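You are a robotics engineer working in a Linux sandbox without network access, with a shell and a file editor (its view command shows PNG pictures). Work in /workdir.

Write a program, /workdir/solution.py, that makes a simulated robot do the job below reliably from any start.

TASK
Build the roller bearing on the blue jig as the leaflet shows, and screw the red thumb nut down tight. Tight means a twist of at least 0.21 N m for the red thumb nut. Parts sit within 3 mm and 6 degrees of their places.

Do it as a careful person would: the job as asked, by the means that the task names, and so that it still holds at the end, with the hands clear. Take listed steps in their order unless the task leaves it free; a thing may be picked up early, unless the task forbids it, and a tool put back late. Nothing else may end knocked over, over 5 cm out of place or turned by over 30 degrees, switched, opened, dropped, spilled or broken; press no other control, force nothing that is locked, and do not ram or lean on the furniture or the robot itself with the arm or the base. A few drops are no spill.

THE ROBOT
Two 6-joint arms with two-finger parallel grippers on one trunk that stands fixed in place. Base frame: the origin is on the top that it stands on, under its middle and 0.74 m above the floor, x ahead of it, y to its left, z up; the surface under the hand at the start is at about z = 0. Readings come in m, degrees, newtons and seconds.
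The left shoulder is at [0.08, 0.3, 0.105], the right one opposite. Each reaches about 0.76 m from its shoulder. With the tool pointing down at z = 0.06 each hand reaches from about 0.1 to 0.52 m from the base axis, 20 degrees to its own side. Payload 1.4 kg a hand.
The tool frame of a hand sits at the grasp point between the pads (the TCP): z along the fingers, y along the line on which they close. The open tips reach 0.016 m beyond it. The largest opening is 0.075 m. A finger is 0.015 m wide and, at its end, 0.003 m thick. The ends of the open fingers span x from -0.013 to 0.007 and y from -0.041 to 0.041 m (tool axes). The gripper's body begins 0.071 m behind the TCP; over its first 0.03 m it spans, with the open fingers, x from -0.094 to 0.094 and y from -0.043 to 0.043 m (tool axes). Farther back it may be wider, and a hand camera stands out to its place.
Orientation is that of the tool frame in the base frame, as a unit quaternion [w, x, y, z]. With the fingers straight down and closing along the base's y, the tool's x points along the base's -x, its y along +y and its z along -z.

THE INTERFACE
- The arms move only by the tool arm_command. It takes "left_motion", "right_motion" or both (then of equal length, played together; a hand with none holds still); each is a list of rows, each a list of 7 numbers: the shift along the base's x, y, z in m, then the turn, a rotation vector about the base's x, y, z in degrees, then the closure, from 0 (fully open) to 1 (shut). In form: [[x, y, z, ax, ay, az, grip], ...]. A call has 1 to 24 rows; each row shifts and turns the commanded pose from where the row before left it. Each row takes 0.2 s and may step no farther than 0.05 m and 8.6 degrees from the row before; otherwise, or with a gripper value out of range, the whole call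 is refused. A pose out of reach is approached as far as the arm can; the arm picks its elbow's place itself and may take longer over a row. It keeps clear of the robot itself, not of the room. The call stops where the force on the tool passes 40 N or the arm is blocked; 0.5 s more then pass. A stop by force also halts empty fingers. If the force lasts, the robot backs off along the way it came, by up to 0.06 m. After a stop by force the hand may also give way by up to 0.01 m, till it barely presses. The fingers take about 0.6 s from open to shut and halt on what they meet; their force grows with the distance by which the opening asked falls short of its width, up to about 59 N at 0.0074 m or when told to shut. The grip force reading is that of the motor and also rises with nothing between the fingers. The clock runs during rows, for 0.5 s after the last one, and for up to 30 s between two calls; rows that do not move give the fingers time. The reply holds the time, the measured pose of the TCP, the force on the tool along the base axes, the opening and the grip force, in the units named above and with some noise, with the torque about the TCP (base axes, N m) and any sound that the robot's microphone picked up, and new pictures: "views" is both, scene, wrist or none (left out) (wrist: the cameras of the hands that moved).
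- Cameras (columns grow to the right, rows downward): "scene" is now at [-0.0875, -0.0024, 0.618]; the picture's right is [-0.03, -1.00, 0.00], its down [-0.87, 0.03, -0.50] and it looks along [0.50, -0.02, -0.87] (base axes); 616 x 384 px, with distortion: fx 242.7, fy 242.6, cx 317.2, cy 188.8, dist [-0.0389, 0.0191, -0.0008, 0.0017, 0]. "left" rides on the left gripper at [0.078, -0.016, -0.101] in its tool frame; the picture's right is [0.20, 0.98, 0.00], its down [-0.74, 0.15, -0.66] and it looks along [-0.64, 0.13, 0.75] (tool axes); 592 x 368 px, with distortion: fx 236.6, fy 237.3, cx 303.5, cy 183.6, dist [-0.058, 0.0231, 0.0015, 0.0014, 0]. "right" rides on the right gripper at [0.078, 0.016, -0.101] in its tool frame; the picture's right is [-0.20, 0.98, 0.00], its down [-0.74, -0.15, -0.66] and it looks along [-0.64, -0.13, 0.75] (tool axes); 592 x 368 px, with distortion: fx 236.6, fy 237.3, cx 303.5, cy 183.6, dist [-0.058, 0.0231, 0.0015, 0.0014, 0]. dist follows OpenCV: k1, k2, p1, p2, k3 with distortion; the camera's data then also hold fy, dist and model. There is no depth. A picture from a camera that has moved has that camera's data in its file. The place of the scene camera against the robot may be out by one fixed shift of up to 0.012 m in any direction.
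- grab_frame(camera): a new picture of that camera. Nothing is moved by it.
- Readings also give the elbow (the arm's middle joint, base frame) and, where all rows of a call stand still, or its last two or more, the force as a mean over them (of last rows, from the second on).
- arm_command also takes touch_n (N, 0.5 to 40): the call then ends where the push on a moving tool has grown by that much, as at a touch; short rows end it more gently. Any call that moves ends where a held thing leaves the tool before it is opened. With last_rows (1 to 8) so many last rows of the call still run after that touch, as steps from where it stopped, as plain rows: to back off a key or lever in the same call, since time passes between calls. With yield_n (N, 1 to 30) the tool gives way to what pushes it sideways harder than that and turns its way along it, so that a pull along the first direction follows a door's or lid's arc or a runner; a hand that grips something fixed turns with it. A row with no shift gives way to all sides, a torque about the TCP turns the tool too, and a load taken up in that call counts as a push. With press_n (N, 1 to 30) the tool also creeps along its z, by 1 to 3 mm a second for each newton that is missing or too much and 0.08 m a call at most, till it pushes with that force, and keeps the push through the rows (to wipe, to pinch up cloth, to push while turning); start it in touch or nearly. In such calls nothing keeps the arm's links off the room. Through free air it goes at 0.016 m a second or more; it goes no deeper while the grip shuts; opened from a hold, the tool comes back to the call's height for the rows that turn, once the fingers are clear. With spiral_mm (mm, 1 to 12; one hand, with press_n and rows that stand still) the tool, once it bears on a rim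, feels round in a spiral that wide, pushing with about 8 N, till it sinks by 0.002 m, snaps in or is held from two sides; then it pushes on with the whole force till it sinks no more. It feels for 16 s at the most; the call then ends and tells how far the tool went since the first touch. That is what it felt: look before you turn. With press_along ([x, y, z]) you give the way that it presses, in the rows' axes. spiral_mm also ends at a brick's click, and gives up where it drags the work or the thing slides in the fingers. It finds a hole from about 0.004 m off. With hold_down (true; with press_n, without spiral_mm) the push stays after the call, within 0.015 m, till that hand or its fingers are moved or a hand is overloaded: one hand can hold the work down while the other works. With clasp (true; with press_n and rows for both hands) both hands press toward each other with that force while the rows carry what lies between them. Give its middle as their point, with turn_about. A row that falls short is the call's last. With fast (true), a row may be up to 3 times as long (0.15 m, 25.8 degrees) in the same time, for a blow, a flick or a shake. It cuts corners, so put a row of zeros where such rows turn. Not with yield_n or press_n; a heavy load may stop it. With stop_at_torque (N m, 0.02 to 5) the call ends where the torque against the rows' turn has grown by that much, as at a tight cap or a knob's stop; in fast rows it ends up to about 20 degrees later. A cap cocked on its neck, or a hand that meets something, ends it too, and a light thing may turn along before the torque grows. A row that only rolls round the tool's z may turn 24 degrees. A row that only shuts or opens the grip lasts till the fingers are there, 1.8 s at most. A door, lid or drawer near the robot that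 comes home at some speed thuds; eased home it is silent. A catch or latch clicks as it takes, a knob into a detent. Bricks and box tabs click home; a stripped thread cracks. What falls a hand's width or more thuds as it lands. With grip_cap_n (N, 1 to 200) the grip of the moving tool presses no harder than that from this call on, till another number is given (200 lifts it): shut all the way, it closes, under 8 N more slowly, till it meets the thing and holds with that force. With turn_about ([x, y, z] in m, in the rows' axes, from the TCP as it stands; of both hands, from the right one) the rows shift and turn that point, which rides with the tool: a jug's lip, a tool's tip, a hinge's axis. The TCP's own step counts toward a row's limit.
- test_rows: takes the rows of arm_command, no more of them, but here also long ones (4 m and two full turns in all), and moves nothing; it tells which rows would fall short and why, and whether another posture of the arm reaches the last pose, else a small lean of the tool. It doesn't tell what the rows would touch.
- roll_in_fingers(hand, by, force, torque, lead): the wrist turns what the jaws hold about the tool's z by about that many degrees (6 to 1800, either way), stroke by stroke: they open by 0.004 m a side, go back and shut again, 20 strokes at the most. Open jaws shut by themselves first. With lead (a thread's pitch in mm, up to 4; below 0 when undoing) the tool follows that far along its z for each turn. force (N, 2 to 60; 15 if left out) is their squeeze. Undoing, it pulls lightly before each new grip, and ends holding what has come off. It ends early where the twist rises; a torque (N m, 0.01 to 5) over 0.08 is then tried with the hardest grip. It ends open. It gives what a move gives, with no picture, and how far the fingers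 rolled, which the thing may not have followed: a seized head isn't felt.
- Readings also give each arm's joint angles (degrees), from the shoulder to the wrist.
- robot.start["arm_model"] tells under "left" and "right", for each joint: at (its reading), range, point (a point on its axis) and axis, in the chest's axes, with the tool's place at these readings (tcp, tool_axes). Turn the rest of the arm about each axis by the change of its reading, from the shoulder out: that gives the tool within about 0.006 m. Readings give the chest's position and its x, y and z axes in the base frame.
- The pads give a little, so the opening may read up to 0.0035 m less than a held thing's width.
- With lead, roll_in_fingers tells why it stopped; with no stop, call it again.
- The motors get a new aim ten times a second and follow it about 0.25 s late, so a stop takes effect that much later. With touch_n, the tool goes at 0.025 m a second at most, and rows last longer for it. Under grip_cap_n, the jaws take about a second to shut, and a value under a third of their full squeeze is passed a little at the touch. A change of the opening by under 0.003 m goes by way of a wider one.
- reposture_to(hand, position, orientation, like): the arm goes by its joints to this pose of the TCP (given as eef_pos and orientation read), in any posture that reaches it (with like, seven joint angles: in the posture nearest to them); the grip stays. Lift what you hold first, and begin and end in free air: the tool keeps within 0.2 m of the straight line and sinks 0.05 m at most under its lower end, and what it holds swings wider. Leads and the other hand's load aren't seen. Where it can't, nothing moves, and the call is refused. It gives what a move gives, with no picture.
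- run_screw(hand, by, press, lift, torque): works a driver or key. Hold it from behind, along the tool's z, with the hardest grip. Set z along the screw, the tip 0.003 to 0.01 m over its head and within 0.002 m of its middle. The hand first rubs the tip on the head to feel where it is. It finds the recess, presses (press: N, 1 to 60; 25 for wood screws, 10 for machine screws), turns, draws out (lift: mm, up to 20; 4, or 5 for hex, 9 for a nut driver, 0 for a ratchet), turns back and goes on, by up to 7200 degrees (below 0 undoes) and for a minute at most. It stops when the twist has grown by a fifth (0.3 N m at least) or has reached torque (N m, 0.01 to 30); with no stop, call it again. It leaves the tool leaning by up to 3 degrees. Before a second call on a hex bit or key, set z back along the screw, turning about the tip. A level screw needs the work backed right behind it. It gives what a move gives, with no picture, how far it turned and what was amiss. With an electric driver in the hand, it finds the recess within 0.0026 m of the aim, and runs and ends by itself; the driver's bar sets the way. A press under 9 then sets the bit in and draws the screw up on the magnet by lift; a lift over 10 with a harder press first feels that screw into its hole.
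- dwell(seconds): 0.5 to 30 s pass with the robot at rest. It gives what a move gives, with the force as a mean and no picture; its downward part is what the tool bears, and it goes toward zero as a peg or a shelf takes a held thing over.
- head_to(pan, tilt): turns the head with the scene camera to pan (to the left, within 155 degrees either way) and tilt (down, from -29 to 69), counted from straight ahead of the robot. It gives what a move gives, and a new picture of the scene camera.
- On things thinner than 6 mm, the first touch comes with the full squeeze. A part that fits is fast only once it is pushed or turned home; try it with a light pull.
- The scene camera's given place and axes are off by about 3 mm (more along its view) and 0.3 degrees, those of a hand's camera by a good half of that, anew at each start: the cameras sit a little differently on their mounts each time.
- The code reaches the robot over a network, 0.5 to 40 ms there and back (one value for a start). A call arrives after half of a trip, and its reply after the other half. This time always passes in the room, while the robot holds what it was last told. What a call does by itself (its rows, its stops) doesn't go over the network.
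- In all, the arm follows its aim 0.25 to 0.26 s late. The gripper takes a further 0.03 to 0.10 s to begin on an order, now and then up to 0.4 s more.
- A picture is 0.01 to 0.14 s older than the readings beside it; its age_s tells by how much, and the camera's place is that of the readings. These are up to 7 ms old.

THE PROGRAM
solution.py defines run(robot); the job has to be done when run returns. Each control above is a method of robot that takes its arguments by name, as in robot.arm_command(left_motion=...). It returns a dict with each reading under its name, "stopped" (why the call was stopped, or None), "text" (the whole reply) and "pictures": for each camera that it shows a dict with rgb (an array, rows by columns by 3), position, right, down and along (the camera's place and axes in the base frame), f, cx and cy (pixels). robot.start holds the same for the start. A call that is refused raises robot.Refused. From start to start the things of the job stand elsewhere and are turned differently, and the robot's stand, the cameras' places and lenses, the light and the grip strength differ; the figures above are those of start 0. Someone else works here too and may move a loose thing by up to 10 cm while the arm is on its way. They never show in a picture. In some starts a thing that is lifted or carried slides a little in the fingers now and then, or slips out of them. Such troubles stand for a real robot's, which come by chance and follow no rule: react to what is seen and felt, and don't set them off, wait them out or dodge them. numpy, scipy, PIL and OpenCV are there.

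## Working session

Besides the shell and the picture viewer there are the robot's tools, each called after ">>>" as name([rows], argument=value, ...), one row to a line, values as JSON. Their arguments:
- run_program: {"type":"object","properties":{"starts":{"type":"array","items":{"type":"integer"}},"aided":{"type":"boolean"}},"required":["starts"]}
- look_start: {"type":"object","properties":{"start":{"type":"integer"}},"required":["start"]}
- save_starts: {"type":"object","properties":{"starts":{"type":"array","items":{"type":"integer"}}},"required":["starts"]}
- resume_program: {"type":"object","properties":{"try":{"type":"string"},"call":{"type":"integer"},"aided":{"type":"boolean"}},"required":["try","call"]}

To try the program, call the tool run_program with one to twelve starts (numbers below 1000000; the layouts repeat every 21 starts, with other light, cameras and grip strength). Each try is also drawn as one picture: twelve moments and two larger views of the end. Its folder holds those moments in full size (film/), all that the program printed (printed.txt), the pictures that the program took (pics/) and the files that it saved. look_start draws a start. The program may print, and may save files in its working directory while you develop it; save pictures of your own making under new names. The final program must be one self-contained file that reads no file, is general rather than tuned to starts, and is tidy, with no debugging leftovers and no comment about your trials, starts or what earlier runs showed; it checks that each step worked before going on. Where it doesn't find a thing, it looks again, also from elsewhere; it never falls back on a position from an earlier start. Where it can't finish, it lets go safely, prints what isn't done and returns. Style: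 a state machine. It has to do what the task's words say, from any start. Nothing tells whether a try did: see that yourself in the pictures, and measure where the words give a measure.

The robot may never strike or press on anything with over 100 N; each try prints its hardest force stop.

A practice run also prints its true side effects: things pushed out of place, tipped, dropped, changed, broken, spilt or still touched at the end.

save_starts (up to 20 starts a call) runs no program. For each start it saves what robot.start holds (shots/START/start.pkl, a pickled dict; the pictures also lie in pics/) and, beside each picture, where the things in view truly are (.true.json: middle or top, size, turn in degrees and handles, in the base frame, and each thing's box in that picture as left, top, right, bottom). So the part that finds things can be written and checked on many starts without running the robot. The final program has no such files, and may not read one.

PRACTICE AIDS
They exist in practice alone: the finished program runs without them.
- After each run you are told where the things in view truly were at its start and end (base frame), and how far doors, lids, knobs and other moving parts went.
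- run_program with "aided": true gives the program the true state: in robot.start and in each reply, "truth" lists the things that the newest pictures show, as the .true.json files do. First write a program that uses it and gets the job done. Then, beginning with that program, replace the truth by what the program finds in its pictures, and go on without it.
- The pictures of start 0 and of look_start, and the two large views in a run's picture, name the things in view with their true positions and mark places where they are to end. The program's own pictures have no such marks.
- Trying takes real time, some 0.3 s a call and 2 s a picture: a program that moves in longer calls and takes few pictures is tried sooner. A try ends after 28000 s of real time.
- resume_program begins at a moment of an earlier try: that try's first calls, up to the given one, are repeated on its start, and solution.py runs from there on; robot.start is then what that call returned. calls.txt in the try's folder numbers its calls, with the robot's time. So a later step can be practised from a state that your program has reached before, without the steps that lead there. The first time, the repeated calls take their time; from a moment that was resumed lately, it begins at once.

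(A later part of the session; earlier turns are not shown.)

```bash
cd /workdir && cat src/a_kin.py src/b_view.py src/c_fit.py
```

```text
"""Build the roller bearing on the blue jig and screw the red thumb nut tight.

The head camera finds the parts; the hand cameras measure each of them, the
part in the fingers and the jig from close by.  The job is a state machine
(class Job).  Lengths are in m and angles in radians unless a name says else.
"""
from dataclasses import dataclass

import cv2
import numpy as np
from scipy import ndimage
from scipy.spatial.transform import Rotation

MM = 1e-3
DEG = np.pi / 180
UP = np.array([0.0, 0.0, 1.0])

# --------------------------------------------------------------------------
# Poses and kinematics
# --------------------------------------------------------------------------


def rot_x(a):
    c, s = np.cos(a), np.sin(a)
    return np.array([[1, 0, 0], [0, c, -s], [0, s, c]])


def rot_y(a):
    c, s = np.cos(a), np.sin(a)
    return np.array([[c, 0, s], [0, 1, 0], [-s, 0, c]])


def rot_z(a):
    c, s = np.cos(a), np.sin(a)
    return np.array([[c, -s, 0], [s, c, 0], [0, 0, 1]])


def rot_vec(v):
    return cv2.Rodrigues(np.asarray(v, float))[0]


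def vec_of(rot):
    return Rotation.from_matrix(rot).as_rotvec()


def wrap(a, period=2 * np.pi):
    return (a + period / 2) % period - period / 2


def unit(v):
    return v / (np.linalg.norm(v, axis=-1, keepdims=True) + 1e-12)


def heading(a):
    return np.array([np.cos(a), np.sin(a), 0.0])


def flat_distance(a, b):
    return float(np.hypot(a[0] - b[0], a[1] - b[1]))


class Pose:
    """A frame: its origin p and its axes, the columns of R."""

    def __init__(self, p=(0, 0, 0), R=None):
        self.p = np.array(p, float)
        self.R = np.eye(3) if R is None else R

    def __matmul__(self, other):
        return Pose(self.p + self.R @ other.p, self.R @ other.R)

    def inv(self):
        return Pose(-self.R.T @ self.p, self.R.T)

    def to_world(self, points):
        return points @ self.R.T + self.p

    def to_local(self, points):
        return (points - self.p) @ self.R

    def shifted(self, step):
        return Pose(self.p + step, self.R)

    def nudged(self, twist):
        """Shifted by twist[:3] and turned about its origin by twist[3:]."""
        return Pose(self.p + twist[:3], rot_vec(twist[3:]) @ self.R)

    def twist_to(self, other):
        return np.r_[other.p - self.p, vec_of(other.R @ self.R.T)]

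    @property
    def yaw(self):
        return float(np.arctan2(self.R[1, 0], self.R[0, 0]))

    @property
    def tilt(self):
        return float(np.arccos(np.clip(self.R[2, 2], -1, 1)))


FINGERS_DOWN = np.diag([-1.0, 1.0, -1.0])
FLANGE_TO_TOOL = np.array([[0, 0, 1.0], [0, 1, 0], [-1, 0, 0]])
WRIST_TO_TCP = np.array([0.044, 0.0, 0.1663])
SIDE = {"left": 1, "right": -1}
UPPER_ARM, FOREARM, WRIST_LINK = 0.264, np.array([0.245, 0.0, 0.06]), 0.074


def tool_axes(yaw, pitch=0.0, roll=0.0):
    """Fingers down, the camera looking along yaw; pitch tips them that way."""
    return rot_z(yaw) @ rot_y(-pitch) @ rot_x(roll) @ FINGERS_DOWN


def arm_base(hand):
    return np.array([0.06, 0.3 * SIDE[hand], 0.105])


def arm_chain(hand, q):
    """The tool's pose and the places of shoulder, elbow and both wrist joints."""
    R = rot_z(q[0])
    shoulder = arm_base(hand) + R[:, 0] * 0.02
    R = R @ rot_y(q[1])
    elbow = shoulder + R[:, 2] * UPPER_ARM
    R = R @ rot_y(q[2])
    wrist = elbow + R @ FOREARM
    R = R @ rot_y(q[3])
    swivel = wrist + R[:, 0] * WRIST_LINK
    R = R @ rot_z(q[4]) @ rot_x(q[5]) @ FLANGE_TO_TOOL
    return Pose(swivel + R @ WRIST_TO_TCP, R), (shoulder, elbow, wrist, swivel)


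def forward(hand, q):
    return arm_chain(hand, q)[0]


def inverse(hand, tool):
    """The elbow-up joint angles for a pose of the tool; None if it is too far."""
    w = tool.p - tool.R @ WRIST_TO_TCP - arm_base(hand)
    swing = np.arctan2(w[1], w[0])
    m = rot_z(-swing) @ tool.R @ FLANGE_TO_TOOL.T
    dip = np.arctan2(-m[2, 0], m[0, 0])
    r = np.hypot(w[0], w[1]) - 0.02 - WRIST_LINK * np.cos(dip)
    z = w[2] + WRIST_LINK * np.sin(dip)
    d = np.hypot(r, z)
    c = (UPPER_ARM ** 2 + d * d - FOREARM @ FOREARM) / (2 * UPPER_ARM * d)
    if abs(c) > 1:
        return None
    lean = np.arctan2(r, z) - np.arccos(c)
    rise = np.arctan2(z - UPPER_ARM * np.cos(lean), r - UPPER_ARM * np.sin(lean))
    bend = np.arctan2(FOREARM[2], FOREARM[0]) - rise - lean
    return np.array([swing, lean, bend, dip - lean - bend,
                     np.arcsin(np.clip(m[1, 0], -1, 1)), np.arctan2(-m[1, 2], m[1, 1])])


def joint_twists(hand, q, point):
    """How each joint (a column) shifts a point that rides on the tool, and turns the tool."""
    tool, (shoulder, elbow, wrist, swivel) = arm_chain(hand, q)
    across = heading(q[0] + np.pi / 2)
    axes = np.array([UP, across, across, across, np.cross(unit(swivel - wrist), across), tool.R[:, 2]])
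    places = np.array([arm_base(hand), shoulder, elbow, wrist, swivel, swivel])
    return np.vstack([np.cross(axes, point - places).T, axes.T])


NO_LOAD = (0.0, np.zeros(3))


def weight_torques(hand, q, load=NO_LOAD):
    """Roughly what the links and a load (mass, place in the hand) put on each joint, in N m."""
    tool, (shoulder, elbow, wrist, swivel) = arm_chain(hand, q)
    lumps = np.array([(shoulder + elbow) / 2, (elbow + wrist) / 2, (wrist + swivel) / 2,
                      swivel + tool.R @ [0.01, 0, 0.06], tool.to_world(load[1])])
    carried = np.triu(np.ones((6, 5)), -1)
    carried[5, 3] = 1
    weights = carried * [1.4, 1.0, 0.45, 1.2, load[0]] * 9.81
    twists = joint_twists(hand, q, np.zeros(3))
    return -(weights * (twists[2][:, None] + np.cross(twists[3:].T[:, None], lumps)[..., 2])).sum(1)


def joints_of_reply(hand, reply):
    """The joint angles that agree best with all of an arm's rounded readings."""
    a, s, turn = reply[hand + "_joint angles"], SIDE[hand], reply[hand + "_orientation"]
    q = np.array([-s * a[0], a[1], a[3] - 90, a[4], s * (a[5] - 90), -s * a[6]]) * DEG
    told = Pose(reply[hand + "_eef_pos"], Rotation.from_quat([*turn[1:], turn[0]]).as_matrix())
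    tool = forward(hand, q)
    slope = np.vstack([joint_twists(hand, q, tool.p), np.eye(6)])
    miss = np.r_[tool.twist_to(told), np.zeros(6)]
    weight = 1 / np.repeat([0.1 * MM, 0.05 * DEG, 0.035 * DEG, 0.035 * DEG], 3)
    return q + np.linalg.lstsq(slope * weight[:, None], miss * weight, rcond=None)[0]


def reading_of_joints(hand, q):
    s, d = SIDE[hand], q / DEG
    return [float(v) for v in (-s * d[0], d[1], 0, d[2] + 90, d[3], 90 + s * d[4], -s * d[5])]


JOINT_LOW = np.array([-140, -60, -70, -88, -88, -118]) * DEG
JOINT_HIGH = np.array([140, 110, 85, 88, 88, 118]) * DEG


def joint_room(q):
    """How far the nearest joint is from its end; below zero past it."""
    return -1.0 if q is None else float(np.minimum(q - JOINT_LOW, JOINT_HIGH - q).min())


# --------------------------------------------------------------------------
# Pictures
# --------------------------------------------------------------------------

BENCH_GREEN = np.array([0.50, 0.66, 0.555])


class View:
    """A picture with its camera; colours are balanced on the green bench."""

    def __init__(self, picture, pose=None):
        self.focal = np.array([picture["f"], picture.get("fy", picture["f"])])
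        self.middle = np.array([picture["cx"], picture["cy"]])
        self.dist = np.array(picture.get("dist", np.zeros(5)), float)
        axes = np.array([picture["right"], picture["down"], picture["along"]]).T
        self.told = Pose(picture["position"], Rotation.from_matrix(axes).as_matrix())
        self.pose = pose or self.told
        self.raw = np.asarray(picture["rgb"], np.float32) / 255
        self.height, self.width = self.raw.shape[:2]
        self.hidden = np.zeros((self.height, self.width), np.uint8)
        self.rgb = self.raw

    def bench_colour(self):
        """The commonest greenish colour where the picture shows the bench's plane."""
        v, u = np.mgrid[2:self.height:4, 2:self.width:4].reshape(2, -1)
        rays = self.rays(np.c_[u, v])
        colours = self.raw[v, u][(rays[:, 2] < -0.5 * np.linalg.norm(rays, axis=1))] + 0.01
        ratio = np.log(colours[:, 1:2] / colours[:, ::2])
        green = (ratio.sum(1) > 0.2) & (ratio.min(1) > -0.02) & (ratio.max(1) < 0.7)
        green &= (colours[:, 1] > 0.2) & (colours[:, 1] < 0.97)
        return np.median(colours[green], axis=0) if green.sum() > 200 else None

    def balance(self, bench):
        self.rgb = self.raw * (BENCH_GREEN / bench).astype(np.float32)
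        return self

    def project(self, points, pose=None):
        c = (pose or self.pose).to_local(points)
        depth = np.maximum(c[..., 2], 1e-3)
        x, y = c[..., 0] / depth, c[..., 1] / depth
        k1, k2, p1, p2, k3 = self.dist
        r = np.minimum(x * x + y * y, 4.0)
        g = 1 + r * (k1 + r * (k2 + r * k3))
        return np.stack([x * g + 2 * p1 * x * y + p2 * (r + 2 * x * x),
                         y * g + 2 * p2 * x * y + p1 * (r + 2 * y * y)], -1) * self.focal + self.middle

    def rays(self, pixels):
        seen = (np.asarray(pixels, float) - self.middle) / self.focal
        true = cv2.undistortPoints(seen.reshape(-1, 1, 2), np.eye(3), self.dist).reshape(-1, 2)
        return np.c_[true, np.ones(len(true))] @ self.pose.R.T

    def on_plane(self, pixels, z):
        rays = self.rays(pixels)
        return self.pose.p + rays * ((z - self.pose.p[2]) / np.minimum(rays[:, 2], -1e-6))[:, None]

    def shows(self, pixels, margin=2):
        """Which pixels lie in the picture and are not covered by the robot."""
        u, v = pixels[..., 0], pixels[..., 1]
        inside = (u >= margin) & (u < self.width - 1 - margin) & (v >= margin) & (v < self.height - 1 - margin)
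        u, v = np.where(inside, u + 0.5, 0).astype(int), np.where(inside, v + 0.5, 0).astype(int)
        return inside & (self.hidden[v, u] == 0)

    def sample(self, pixels, smooth=False):
        """The colours at pixels, an array of rows by columns by 2."""
        return cv2.remap(self.rgb, pixels.astype(np.float32), None,
                         cv2.INTER_CUBIC if smooth else cv2.INTER_LINEAR, borderMode=cv2.BORDER_REPLICATE)

    def hide(self, corners, margin=2):
        """Mark the convex body with these corners as covering the picture."""
        corners = corners[self.pose.to_local(corners)[:, 2] > 0.01]
        if len(corners) >= 3:
            hull = cv2.convexHull(np.clip(self.project(corners), -3000, 3000).round().astype(np.int32))
            cv2.fillConvexPoly(self.hidden, hull, 1)
            cv2.polylines(self.hidden, [hull], True, 1, 2 * margin + 1)


# --------------------------------------------------------------------------
# Fitting outlines to pictures
# --------------------------------------------------------------------------


class Outline:
    """Edge points of a body, the way along the edge and out of it at each, and a
    cue: the colour weights by which the inside should exceed the outside, or
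    zeros if any change of colour will do."""

    def __init__(self, points, along, out, cue):
        self.points = np.asarray(points, float).reshape(-1, 3)
        self.along, self.out, self.cue = (np.broadcast_to(a, self.points.shape) for a in (along, out, cue))

    def fields(self):
        return self.points, self.along, self.out, self.cue

    def __add__(self, other):
        return joined([self, other])

    def __getitem__(self, keep):
        return Outline(*(a[keep] for a in self.fields()))

    def __len__(self):
        return len(self.points)

    def moved(self, pose):
        return Outline(pose.to_world(self.points), self.along @ pose.R.T, self.out @ pose.R.T, self.cue)


def joined(outlines):
    return Outline(*(np.vstack(parts) for parts in zip(*(outline.fields() for outline in outlines))))


def circle_edge(radius, z, cue, count, bore=False, start=0.0, span=2 * np.pi):
    a = start + (np.arange(count) + 0.5) * span / count
    out = np.c_[np.cos(a), np.sin(a), 0 * a]
    return Outline(out * radius + UP * z, np.cross(UP, out), -out if bore else out, cue)


def line_edge(a, b, out, cue, count):
    a, b = np.array(a, float), np.array(b, float)
    return Outline(a + np.outer((np.arange(count) + 0.5) / count, b - a), unit(b - a), np.array(out, float), cue)


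def behind(points, eye, tube, margin=0.0):
    """Which points a tube (bore, radius, foot, top) about the z axis hides from the eye."""
    bore, radius, foot, top = tube
    d = eye - points
    dz = np.where(np.abs(d[:, 2]) < 1e-9, 1e-9, d[:, 2])
    ends = np.sort(np.c_[foot - margin - points[:, 2], top + margin - points[:, 2]] / dz[:, None], axis=1).clip(0, 1)
    nearest = -(points[:, :2] * d[:, :2]).sum(1) / ((d[:, :2] ** 2).sum(1) + 1e-12)
    steps = np.c_[ends, np.clip(nearest, ends[:, 0], ends[:, 1])]
    r = np.linalg.norm(points[:, None, :2] + steps[..., None] * d[:, None, :2], axis=2)
    return (ends[:, 1] > ends[:, 0]) & (r[:, 2] < radius + margin) & (r.max(1) > bore - margin)


def in_picture(view, edges):
    """Pixels and outward normals of edges that are given in the base frame."""
    pixels = view.project(edges.points)
    along = unit(view.project(edges.points + 1e-4 * edges.along) - pixels)
    normal = np.c_[along[:, 1], -along[:, 0]]
    out = view.project(edges.points + 1e-4 * edges.out) - pixels
    return pixels, normal * np.where((normal * out).sum(1) < 0, -1, 1)[:, None]


def contrast(step, cue):
    return np.where(cue.any(-1), (step * cue).sum(-1), 0.6 * np.linalg.norm(step, axis=-1))


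def edge_steps(view, pixels, normal, cue, reach):
    """Where along each normal the cued colour step lies, and how strong it is."""
    pitch = 0.25
    along = np.arange(-reach - 1, reach + 1.01, pitch)
    colour = view.sample(pixels[:, None] + normal[:, None] * along[None, :, None], True)
    step, along = contrast(colour[:, :-6] - colour[:, 6:], cue[:, None]), along[3:-3]
    peak = (step[:, 1:-1] >= step[:, :-2]) & (step[:, 1:-1] > step[:, 2:])
    k = (np.where(peak, step[:, 1:-1], 0) * (1 - 0.4 * (along[1:-1] / reach) ** 2)).argmax(1) + 1
    rows = np.arange(len(k))
    a, b, c = step[rows, k - 1], step[rows, k], step[rows, k + 1]
    shift = np.clip((a - c) / np.minimum(2 * (a - 2 * b + c), -1e-9), -1, 1)
    return along[k] + pitch * shift, np.where(peak[rows, k - 1], b, 0)


FAINT_STEP, CLEAR_STEP = 0.025, 0.10


def match_scores(view, edges, shifts, gap=1.2):
    """How well edges in the base frame match the picture after each of the shifts."""
    normal = in_picture(view, edges)[1] * gap
    pixels = view.project(edges.points[None] + shifts[:, None])
    step = contrast(view.sample(pixels - normal) - view.sample(pixels + normal), edges.cue)
    seen = view.shows(pixels)
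    return (np.tanh(step / CLEAR_STEP) * seen).sum(1) / np.maximum(seen.sum(1), 0.5 * len(edges))


def grid_shifts(radius, pitch, a=(1.0, 0, 0), b=(0, 1.0, 0)):
    steps = np.arange(-np.ceil(radius / pitch), np.ceil(radius / pitch) + 1) * pitch
    i, j = (g.ravel() for g in np.meshgrid(steps, steps))
    keep = np.hypot(i, j) <= radius + 0.5 * pitch
    return np.outer(i[keep], a) + np.outer(j[keep], b)


class Fit:
    """A body's pose as one picture shows it; support is the share of its visible
    edges that were found, information the weight of the twist about pivot."""

    def __init__(self, pose, support=0.0, count=0, information=None, edges=None):
        self.pose, self.support, self.count, self.information, self.edges = pose, support, count, information, edges


def fit_outline(view, shape, pose, spread, search=0.0, prior=None, pivot=None, covers=(), reaches=(3, 2, 1.5, 1.5), slack=0.0):
    """Fit shape (eye -> Outline, in the body's frame) to a view, starting at pose.

    spread holds the doubt about the prior pose (shift, then turn about pivot, in
    the base frame, or a matrix whose columns are the doubtful twists); search
    is how far to look sideways first; covers are (pose, tube) that hide edges;
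    slack is how far an edge may seem to lie from its place, as a chamfer does.
    """
    prior = prior or pose
    pivot = Pose(prior.p if pivot is None else pivot)
    spread = np.diag(spread) if np.ndim(spread) == 1 else spread

    def edges_at(body):
        edges = shape(body.to_local(view.pose.p)).moved(body)
        for frame, tube in covers:
            edges = edges[~behind(frame.to_local(edges.points), frame.to_local(view.pose.p), tube, 1.5 * MM)]
        return edges

    def body_at(twist):
        return pivot.nudged(twist) @ pivot.inv() @ prior

    edges = edges_at(pose)
    if len(edges) < 6:
        return Fit(pose)
    if search:
        pixel = np.linalg.norm(edges.points.mean(0) - view.pose.p) / view.focal[0]
        shifts = grid_shifts(search, max(pixel, search / 25))
        scores = match_scores(view, edges[::1 + len(edges) // 150], shifts)
        pose = pose.shifted(shifts[np.argmax(scores - 0.1 * (shifts ** 2).sum(1) / search ** 2)])
    x = np.linalg.lstsq(spread, pivot.twist_to(pose @ prior.inv() @ pivot), rcond=1e-6)[0]
    for reach in reaches:
        body = body_at(spread @ x)
        edges = edges_at(body)
        if len(edges) >= 6:
            pixels, normal = in_picture(view, edges)
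            seen = view.shows(pixels)
            edges, pixels, normal = edges[seen], pixels[seen], normal[seen]
        if len(edges) < 6:
            return Fit(pose)
        offset, strength = edge_steps(view, pixels, normal, edges.cue, reach)
        trust = np.clip((strength - FAINT_STEP) / (CLEAR_STEP - FAINT_STEP), 0, 1)
        lever = edges.points - (pivot.p + (spread @ x)[:3])
        pull = np.stack([((view.project(edges.points + 1e-5 * e) - pixels) * normal).sum(1) / 1e-5 for e in np.eye(3)], 1)
        slope = np.c_[pull, np.cross(lever, pull)]
        jacobian, step = slope @ spread, np.zeros(len(x))
        noise = 0.25 * np.sqrt(max(1.0, len(edges) / 30))
        for width in (reach, reach / 2, 0.5, 0.4):
            weight = trust / (1 + ((offset - jacobian @ step) / width) ** 2) / noise ** 2
            step = np.linalg.solve(jacobian.T @ (weight[:, None] * jacobian) + np.eye(len(x)),
                                   jacobian.T @ (weight * offset) - x)
        x = x + step
    found = (strength > FAINT_STEP) & (np.abs(offset - jacobian @ step) < np.maximum(0.8, slack * np.linalg.norm(pull, axis=1)))
    return Fit(body_at(spread @ x), float(found.mean()), int(found.sum()),
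               slope.T @ (weight[:, None] * slope), edges)
```

```bash
cd /workdir && cat src/d_shapes.py src/e_survey.py src/f_body.py src/g_space.py
```

```text
# --------------------------------------------------------------------------
# What the things look like.  Each frame has its origin in the middle of the
# thing's foot; a tube is (bore, radius, foot, top).
# --------------------------------------------------------------------------

STEEL = np.array([1.0, -0.9, 0.5])
DARK = np.array([-0.3, -0.4, -0.3])
BLACK = np.array([0.5, -1.4, 0.5])
BLUE = np.array([-0.1, -0.9, 1.0])
BRASS = np.array([0.8, 0.1, -0.9])
ORANGE = np.array([0.9, -0.3, -0.6])
RED = np.array([0.6, -0.6, 0.0])
ANY = np.zeros(3)
PAPER = np.array([0.8, -0.5, 0.3])

PLATE_HALF, PLATE_TOP = 70 * MM, 12 * MM
POST = (0.0, 21.9 * MM, PLATE_TOP, 56.5 * MM)
STUD = (0.0, 4 * MM, POST[3], 81 * MM)
TRAY_HALF, TRAY_PITCH, TRAY_HOLE = np.array([64.4, 85.6]) * MM, 42 * MM, 7.7 * MM
LEAFLET_HALF, LEAFLET_SLANT, LEAFLET_LEAN, LEAFLET_DEPTH = 0.217, 0.31, 30 * DEG, 0.19
POCKETS = 12
POCKET_STEP = 2 * np.pi / POCKETS
PITCH_RADIUS, POCKET_RADIUS = 36.75 * MM, 8.4 * MM
CAGE_BASE = (33.2 * MM, 41.5 * MM, 0.0, 5 * MM)
CAGE_TOP = 26 * MM


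def unhidden(edges, eye, tubes):
    for tube in tubes:
        edges = edges[~behind(edges.points, eye, tube, -0.5 * MM)]
    return edges


def near_half(radius, z, cue, count, eye, far=False, bore=False, span=0.85):
    """The arc of a circle that is turned toward the eye, or the rest of it."""
    half = np.arccos(min(radius / max(np.hypot(eye[0], eye[1]), 1e-6), 1.0))
    half = (np.pi - half if far else half) * span
    return circle_edge(radius, z, cue, count, bore, np.arctan2(eye[1], eye[0]) + far * np.pi - half, 2 * half)


def flanks(radius, foot, top, cue, count, eye):
    """The two lines along which a cylinder's side turns away from the eye."""
    half = np.arccos(min(radius / max(np.hypot(eye[0], eye[1]), 1e-6), 1.0))
    a, b = (heading(np.arctan2(eye[1], eye[0]) + s * half) for s in (-1, 1))
    return (line_edge(a * radius + UP * foot, a * radius + UP * top, a, cue, count)
            + line_edge(b * radius + UP * foot, b * radius + UP * top, b, cue, count))


def slab_shape(half, cue, eye):
    edges = []
    for k in range(4):
        out, side = heading(k * np.pi / 2), heading((k + 1) * np.pi / 2) * (half[1 - k % 2] - 5 * MM)
        near = eye @ out > half[k % 2]
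        middle = out * (half[k % 2] - 0.4 * MM) + UP * 0.9 * MM if near else out * half[k % 2] + UP * (PLATE_TOP - 0.5 * MM)
        edges.append(line_edge(middle - side, middle + side, out, cue, 30))
    return joined(edges)


def plate_shape(eye):
    return unhidden(slab_shape([PLATE_HALF] * 2, BLUE, eye), eye, [(0.0, POST[1] + 3 * MM, 0.0, POST[3] + 3 * MM)])


def jig_shape(eye):
    post = (near_half(POST[1] - 0.4 * MM, POST[3] - 1.6 * MM, DARK, 24, eye, far=True)
            + flanks(POST[1], POST[2] + 8 * MM, POST[3] - 3 * MM, DARK, 8, eye))
    return plate_shape(eye) + post[~behind(post.points, eye, STUD, 1.5 * MM)]


def tray_shape(eye):
    hole = circle_edge(TRAY_HOLE, PLATE_TOP, np.array([0.7, 0.3, 0.0]), 12, bore=True)
    holes = [hole.moved(Pose(np.array([i, j, 0]) * TRAY_PITCH)) for i in (-1, 0, 1) for j in (-1.5, -0.5, 0.5, 1.5)]
    return joined(holes + [slab_shape(TRAY_HALF, ORANGE, eye)])


def leaflet_corners():
    rise = np.array([np.sin(LEAFLET_LEAN), 0, np.cos(LEAFLET_LEAN)]) * LEAFLET_SLANT
    left, right = np.array([0, LEAFLET_HALF, 0]), np.array([0, -LEAFLET_HALF, 0])
    return np.array([left, right, right + rise, left + rise, left + [LEAFLET_DEPTH, 0, 0], right + [LEAFLET_DEPTH, 0, 0]])


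def leaflet_shape(eye):
    left, right, top_right, top_left = leaflet_corners()[:4]
    return (line_edge(left, right, (-1, 0, 0), PAPER, 40)
            + line_edge(right, (right + top_right) / 2, (0, -1, 0), PAPER, 12)
            + line_edge(left, (left + top_left) / 2, (0, 1, 0), PAPER, 12))


def finger_shape(opening):
    edges = []
    for s in (1, -1):
        def at(x, y, z):
            return np.array([x * MM, s * (opening / 2 + y * MM), z * MM])
        edges += [line_edge(at(-8.8, 0, 12), at(-24.5, 0, -8), (0, -s, 0), DARK, 14),
                  line_edge(at(6.33, 3.36, 10), at(6.33, 6.55, -8), (0, s, 0), DARK, 14),
                  line_edge(at(5.58, 0.8, 16), at(5.58, 1.8, 16), UP, DARK, 3)]
    return joined(edges)


FINGER_SECTIONS = np.array([(16.5, -3, 6, 2.5), (11, -10, 6.5, 3.3), (-12, -28, 7, 7), (-52, -52, 9, 24), (-71, -62, 9, 24)]) * MM


def finger_blocks(opening):
    """The corners of the convex pieces of both fingers, in the tool's frame."""
    return [np.array([(x, s * (opening / 2 + y), z) for z, x0, x1, thick in FINGER_SECTIONS[k:k + 2]
                      for x in (x0, x1) for y in (0, thick)])
            for s in (1, -1) for k in range(len(FINGER_SECTIONS) - 1)]


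def block(x, y, z):
    return np.array([(a, b, c) for a in x for b in y for c in z], float)


HAND_BODY = block((-0.094, 0.012), (-0.066, 0.066), (-0.13, -0.066))


def in_cage(points):
    r = np.hypot(points[..., 0], points[..., 1])
    turn = wrap(np.arctan2(points[..., 1], points[..., 0]), POCKET_STEP)
    in_pocket = r * r + PITCH_RADIUS ** 2 - 2 * r * PITCH_RADIUS * np.cos(turn) < POCKET_RADIUS ** 2
    return (r > CAGE_BASE[0]) & (r < CAGE_BASE[1]) & ((points[..., 2] <= CAGE_BASE[3]) | ~in_pocket)


def prong_corner(radius, sign):
    """A corner of the prong that stands on the x axis."""
    pocket = np.arccos((radius ** 2 + PITCH_RADIUS ** 2 - POCKET_RADIUS ** 2) / (2 * radius * PITCH_RADIUS))
    return radius * heading(sign * (POCKET_STEP / 2 - pocket))


def cage_shape(eye):
    """The cage's outline against what lies behind it; a pocket lies on its x axis."""
    bore, radius, _, floor = CAGE_BASE
    top = UP * CAGE_TOP
    edges = [near_half(radius, 0.0, BRASS, 40, eye), near_half(radius, floor, BRASS, 40, eye, far=True),
             near_half(bore, floor, BRASS, 40, eye, bore=True)]
    for k in range(POCKETS):
        frame = Pose(R=rot_z((k + 0.5) * POCKET_STEP))
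        corners = frame.to_world(np.array([prong_corner(r, s) for r in (bore, radius) for s in (-1, 1)]))
        aside = unit(np.cross(UP, corners.mean(0) - eye))
        for s in (-1, 1):
            corner = corners[np.argmax(corners @ aside * s)]
            edges.append(line_edge(corner + UP * (floor + 2 * MM), corner + top, aside * s, BRASS, 7))
        edges.append(line_edge(corners[0] + top, corners[1] + top, -frame.R[:, 0], BRASS, 2))
        edges.append(line_edge(corners[2] + top, corners[3] + top, frame.R[:, 0], BRASS, 4))
    edges = joined(edges)
    beside = edges.points + 1.5 * MM * edges.out
    levels = (np.linspace(0, CAGE_TOP, 19)[:, None] - beside[:, 2]) / (eye[2] - beside[:, 2])
    return edges[~in_cage(beside + levels[..., None] * (eye - beside)).any(0)]


def inner_ring_shape(eye):
    flange = unhidden(near_half(32.2 * MM, 4.7 * MM, STEEL, 20, eye, span=0.7), eye, [(0, 29.3 * MM, 0, 31 * MM)])
    return flange + circle_edge(28.5 * MM, 30.7 * MM, STEEL, 48) + circle_edge(22.6 * MM, 30.3 * MM, STEEL, 40, bore=True)


def angle_ring_shape(eye):
    return near_half(32.2 * MM, 4.5 * MM, STEEL, 40, eye, span=1.3) + circle_edge(22.5 * MM, 13.5 * MM, STEEL, 40, bore=True)


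def outer_ring_shape(eye):
    return circle_edge(49.5 * MM, 35.5 * MM, STEEL, 72) + circle_edge(44.4 * MM, 35 * MM, STEEL, 72, bore=True)


def roller_shape(eye):
    return circle_edge(7.27 * MM, 24.4 * MM, STEEL, 24)


def held_roller_shape(eye):
    """In the fingers a roller mirrors them and the jig, so only its silhouette is of use."""
    return (near_half(7.55 * MM, 24.25 * MM, ANY, 16, eye, far=True, span=0.8) + flanks(7.55 * MM, 2 * MM, 20 * MM, ANY, 10, eye)
            + near_half(7.55 * MM, 0.75 * MM, ANY, 20, eye, span=0.95))


def disc_shape(eye):
    return near_half(27 * MM, 9 * MM, BLACK, 40, eye, far=True, span=1) + near_half(27 * MM, 2 * MM, BLACK, 24, eye)


def nut_shape(eye):
    return (near_half(14.9 * MM, 15.9 * MM, STEEL, 30, eye, far=True, span=1) + near_half(14.9 * MM, 2.3 * MM, RED, 16, eye)
            + circle_edge(4.2 * MM, 15.9 * MM, -DARK, 14, bore=True))


# --------------------------------------------------------------------------
# Finding things on the bench
# --------------------------------------------------------------------------


def ramp(x, low, high):
    return np.clip((x - low) / (high - low), 0, 1)


class Plan:
    """A view laid flat on the level z, with soft maps of what colour each cell is."""

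    def __init__(self, view, z, middle=(0.4, 0.0), half=(0.52, 0.78), cell=2 * MM):
        self.z, self.cell = z, cell
        self.corner = np.array(middle[:2]) - half
        x, y = (self.corner[k] + cell * np.arange(int(2 * half[k] / cell) + 1) for k in (0, 1))
        self.points = np.stack(np.broadcast_arrays(x[:, None], y[None, :], z), -1)
        pixels = view.project(self.points)
        self.seen = view.shows(pixels) & (view.pose.to_local(self.points)[..., 2] > 0.03)
        self.rgb = view.sample(pixels)
        r, g, b = np.moveaxis(np.log(self.rgb + 0.03), -1, 0)
        self.light = self.rgb.mean(2)
        self.green, self.blue, self.warm, self.red = g - (r + b) / 2, b - g, r - b, r - g

    def bench(self):
        return ramp(self.green, 0.03, 0.12) * ramp(self.warm, 0.3, 0.12) * ramp(self.blue, 0.05, -0.05)

    def kernel(self, inside, reach):
        """A mean over the cells for which inside(x, y) holds."""
        t = np.arange(-int(reach / self.cell) - 1, int(reach / self.cell) + 2) * self.cell
        mask = inside(t[:, None], t[None, :]).astype(np.float32)
        return mask / mask.sum()

    def ring(self, bore, radius):
        return self.kernel(lambda x, y: (np.hypot(x, y) >= bore) & (np.hypot(x, y) <= radius), radius)

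    def total(self, layer, kernel):
        return cv2.filter2D((layer * self.seen).astype(np.float32), -1, kernel, borderType=cv2.BORDER_CONSTANT)

    def mean(self, layer, kernel, least=0.5):
        """The mean of layer under the kernel, pulled to zero where too little of it is seen."""
        return self.total(layer, kernel) / np.maximum(self.total(1, kernel), least)

    def peaks(self, score, least, apart, most):
        size = 2 * int(apart / self.cell) + 1
        i, j = np.nonzero((score >= least) & (score == ndimage.maximum_filter(score, size)))
        order = np.argsort(-score[i, j])[:most]
        return [(self.points[a, b] * [1, 1, 0], float(score[a, b])) for a, b in zip(i[order], j[order])]


ON_BENCH = np.array([10 * MM, 10 * MM, 0.1 * MM, 0.001, 0.001, 0.1])


def find_slab(view, shape, layer_of, radius, turn):
    """The best pose of a coloured plate whose outline repeats after turn."""
    plan = Plan(view, PLATE_TOP, cell=4 * MM)
    layer = layer_of(plan)
    score = plan.mean(layer, plan.ring(0.02, radius)) * (0.3 + plan.mean(plan.bench(), plan.ring(1.5 * radius, 1.8 * radius)))
    best = None
    for place, _ in plan.peaks(score, 0.2, 0.06, 3):
        shifts, tries = grid_shifts(0.024, 2 * MM), []
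        for yaw in np.arange(0, turn, 3 * DEG):
            pose = Pose(place, rot_z(yaw))
            scores = match_scores(view, shape(pose.to_local(view.pose.p))[::2].moved(pose), shifts)
            tries.append((scores.max(), yaw, shifts[scores.argmax()]))
        _, yaw, shift = max(tries, key=lambda t: t[0])
        fit = fit_outline(view, shape, Pose(place + shift, rot_z(yaw)), ON_BENCH, reaches=(2, 1.5, 1.5))
        if fit.support > 0.6 and (best is None or fit.count > best.count):
            best = fit
    return best and upright(best.pose)


def upright(pose, z=0.0):
    return Pose([pose.p[0], pose.p[1], z], rot_z(pose.yaw))


def find_jig(view):
    return find_slab(view, jig_shape, lambda p: ramp(p.blue, 0.0, 0.2) * ramp(p.warm, -0.1, -0.3), 0.066, np.pi / 2)


def find_tray(view):
    return find_slab(view, tray_shape, lambda p: ramp(p.warm, 0.3, 0.6) * ramp(p.red, 0.0, 0.15), 0.066, np.pi)


def find_leaflet(view, jig):
    """The leaflet's pose: its foot is a long border between bench and paper that faces the jig."""
    plan = Plan(view, 0.0, cell=6 * MM)
    bench = plan.bench()
    paper = ramp(plan.green, 0.12, 0.05) * ramp(plan.light, 0.4, 0.55)
    best = (0.0, None)
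    for yaw in np.arange(-120, 120, 3) * DEG:
        def band(near, far, inner, outer):
            def inside(x, y):
                ahead, aside = x * np.cos(yaw) + y * np.sin(yaw), np.abs(y * np.cos(yaw) - x * np.sin(yaw))
                return (ahead >= near) & (ahead <= far) & (aside >= inner) & (aside <= outer)
            return plan.kernel(inside, outer + 0.02)
        score = (plan.mean(paper, band(0.003, 0.03, 0, LEAFLET_HALF)) * plan.mean(bench, band(-0.03, -0.003, 0, LEAFLET_HALF))
                 * (1 - 0.5 * plan.mean(paper, band(0.003, 0.03, LEAFLET_HALF + 0.01, LEAFLET_HALF + 0.05), 0.1)))
        offset = plan.points - jig.p
        score *= (offset @ heading(yaw) > 0.08) & (np.linalg.norm(offset, axis=2) < 0.4)
        if score.max() > best[0]:
            best = (score.max(), Pose(plan.points[np.unravel_index(score.argmax(), score.shape)], rot_z(yaw)))
    if best[0] < 0.3:
        return None
    return upright(fit_outline(view, leaflet_shape, best[1], ON_BENCH * [2, 2, 1, 1, 1, 1], search=0.03).pose)


# --------------------------------------------------------------------------
# The robot's own body
# --------------------------------------------------------------------------

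TRUNK_FOOT, TRUNK_RADIUS = 0.062, 0.03
TRUNK_AXIS = np.array([(0.0, 0.0, 0.04), (-0.11, 0.0, 0.45)])
CAMERA_BLOCK = block((0.05, 0.1), (-0.035, 0.035), (-0.135, -0.085))
SPHERE = unit(np.array([(a, b, c) for a in (-1, 0, 1) for b in (-1, 0, 1) for c in (-1, 0, 1) if a or b or c], float))


def arm_capsules(hand, q):
    """The links from the bench to the hand as (end, end, radius)."""
    tool, (shoulder, elbow, wrist, swivel) = arm_chain(hand, q)
    base = arm_base(hand)
    bulge = rot_z(q[0]) @ rot_y(q[1] + q[2]) @ (UP * FOREARM[2])
    return [(base * [1, 1, 0.2], base, 0.05), (shoulder, elbow, 0.043), (elbow, elbow + bulge, 0.056),
            (elbow + bulge, wrist, 0.04), (wrist, swivel, 0.046), (swivel, swivel + tool.R[:, 2] * 0.06, 0.04)]


def hide_hand(view, tool, opening, margin=2):
    for corners in finger_blocks(opening) + [HAND_BODY]:
        view.hide(tool.to_world(corners), margin)


def hide_arm(view, hand, q, opening):
    for a, b, radius in arm_capsules(hand, q):
        view.hide(np.vstack([a + SPHERE * radius, b + SPHERE * radius]), 1)
    tool = forward(hand, q)
    hide_hand(view, tool, opening, 4)
    view.hide(tool.to_world(np.vstack([CAMERA_BLOCK, HAND_BODY[HAND_BODY[:, 2] < -0.1]])))


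def hide_stand(view):
    """The trunk, and the plates on which the arms stand."""
    view.hide(SPHERE * [TRUNK_FOOT, TRUNK_FOOT, 0.02] + UP * 0.02)
    view.hide(np.vstack([SPHERE * TRUNK_RADIUS + end for end in TRUNK_AXIS]))
    for hand in SIDE:
        view.hide(block((-0.04, 0.04), (-0.103, 0.103), (0, 0.005)) + arm_base(hand) * [1, 1, 0], 1)


# --------------------------------------------------------------------------
# Free space and ways through it
# --------------------------------------------------------------------------

CLUTTER_TOP = 0.04


def hand_points(opening):
    """Points all over the hand, in the tool's frame."""
    z = np.array([16.5, 11, 6, 0, -6, -12, -20, -30, -41, -52, -62]) * MM
    x0, x1, thick = (np.interp(-z, -FINGER_SECTIONS[:, 0], FINGER_SECTIONS[:, k]) for k in (1, 2, 3))
    fingers = [np.c_[x0 + (x1 - x0) * along, s * (opening / 2 + thick * across), z]
               for along in (0, 0.33, 0.67, 1) for across in (0, 1) for s in (1, -1)]
    body = block(np.linspace(-0.094, 0.012, 5), np.linspace(-0.066, 0.066, 5), (-0.066, -0.12))
    camera = block((0.04, 0.07, 0.096), (-0.04, 0, 0.04), (-0.08, -0.135))
    return np.vstack(fingers + [body, camera])


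def capsule_gap(points, a, b, radius):
    t = np.clip(((points - a) * (b - a)).sum(-1) / ((b - a) ** 2).sum(-1), 0, 1)
    return np.linalg.norm(points - a - t[..., None] * (b - a), axis=-1) - radius


class Space:
    """What an arm must not touch; each obstacle gives the points' distances from it."""

    def __init__(self, floor=0.0):
        self.obstacles = [lambda p: p[..., 2] - floor]
        self.add_capsule(*TRUNK_AXIS, TRUNK_RADIUS)
        self.add_column(np.zeros(3), TRUNK_FOOT, 0.05)

    def add_capsule(self, a, b, radius):
        self.obstacles.append(lambda p: capsule_gap(p, a, b, radius))

    def add_column(self, place, radius, top):
        self.obstacles.append(lambda p: np.maximum(np.hypot(p[..., 0] - place[0], p[..., 1] - place[1]) - radius,
                                                   p[..., 2] - top))

    def add_slab(self, pose, half, top):
        self.obstacles.append(lambda p: np.maximum((np.abs(pose.to_local(p)[..., :2]) - half).max(-1), p[..., 2] - top))

    def add_leaflet(self, pose, margin):
        top = LEAFLET_SLANT * np.cos(LEAFLET_LEAN)
        normals = np.array([(-np.cos(LEAFLET_LEAN), 0, np.sin(LEAFLET_LEAN)), (1, 0, 0), (0, 1, 0), (0, -1, 0), (0, 0, 1)])
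        sides = np.array([0, LEAFLET_DEPTH, LEAFLET_HALF, LEAFLET_HALF, top]) + margin
        self.obstacles.append(lambda p: (pose.to_local(p) @ normals.T - sides).max(-1))

    def add_arm(self, hand, q):
        tool = forward(hand, q)
        for capsule in arm_capsules(hand, q):
            self.add_capsule(*capsule)
        self.add_capsule(*tool.to_world(np.array([(-0.05, 0, -0.1), (0.05, 0, -0.1)])), 0.075)
        self.add_capsule(*tool.to_world(np.array([(-0.01, 0, -0.06), (0.0, 0, -0.01)])), 0.05)

    def gap(self, points):
        return np.min([obstacle(points) for obstacle in self.obstacles], axis=0)

    def room(self, hand, postures, points):
        """The least gap between the obstacles and an arm with these points on its tool."""
        tools, links = zip(*((forward(hand, q), arm_capsules(hand, q)) for q in postures))
        cloud = np.array([tool.to_world(points) for tool in tools])
        a, b, radius = (np.array([[capsule[k] for capsule in arm] for arm in links]) for k in range(3))
        beads = a[:, 2:, None] + (b - a)[:, 2:, None] * np.linspace(0, 1, 4)[:, None]
        own = [capsule_gap(cloud, a[:, k, None], b[:, k, None], radius[0, k]).min() for k in (0, 1)]
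        return min(self.gap(cloud).min(), (self.gap(beads) - radius[:, 2:, None]).min(), *own)


def between(a, b, step):
    """Postures from a (left out) to b, no joint turning by more than step at a time."""
    count = max(1, int(np.ceil(np.abs((b - a) / step).max())))
    return [a + (b - a) * k / count for k in range(1, count + 1)]


JOINT_COST = np.array([1.0, 1.0, 0.8, 0.5, 0.5, 0.25])


def find_way(space, hand, start, goal, points, margin=0.012):
    """Postures that lead from start to goal by straight joint moves; None if there are none."""
    margin = min(margin, space.room(hand, [start, goal], points) - 2 * MM)

    def free(a, b):
        postures = between(a, b, 3 * DEG / JOINT_COST)
        return all(space.room(hand, part, points) >= margin for part in (postures[::-4], postures))

    def length(way):
        return sum(np.linalg.norm((b - a) * JOINT_COST) for a, b in zip([start] + way, way))

    def drawn_in(swing, roll):
        for reach, height, pitch in ((0.3, 0.16, 10), (0.36, 0.2, 30), (0.24, 0.15, 0), (0.3, 0.25, 30), (0.4, 0.38, 70)):
            q = inverse(hand, Pose(arm_base(hand) * [1, 1, 0] + heading(swing) * reach + UP * height,
                                   tool_axes(swing, pitch * DEG)))
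            if joint_room(q) > 0:
                yield np.r_[q[:5], roll]

    if free(start, goal):
        return [goal]
    middle = (start + goal) / 2
    ways = [[middle - np.array([0, 1, 0, 0, 0, 0]) * lift * DEG, goal] for lift in (5, 10, 20)]
    ways += [[via, goal] for q in (start, middle, goal) for via in drawn_in(q[0], q[5])]
    ways += [[a, b, goal] for a, b in zip(drawn_in(start[0], start[5]), drawn_in(goal[0], goal[5]))]
    ways += [[a, b, goal] for a, b in zip(drawn_in(start[0], 0.0), drawn_in(goal[0], 0.0))]
    return next((way for way in sorted(ways, key=length) if all(map(free, [start] + way, way))), None)
```

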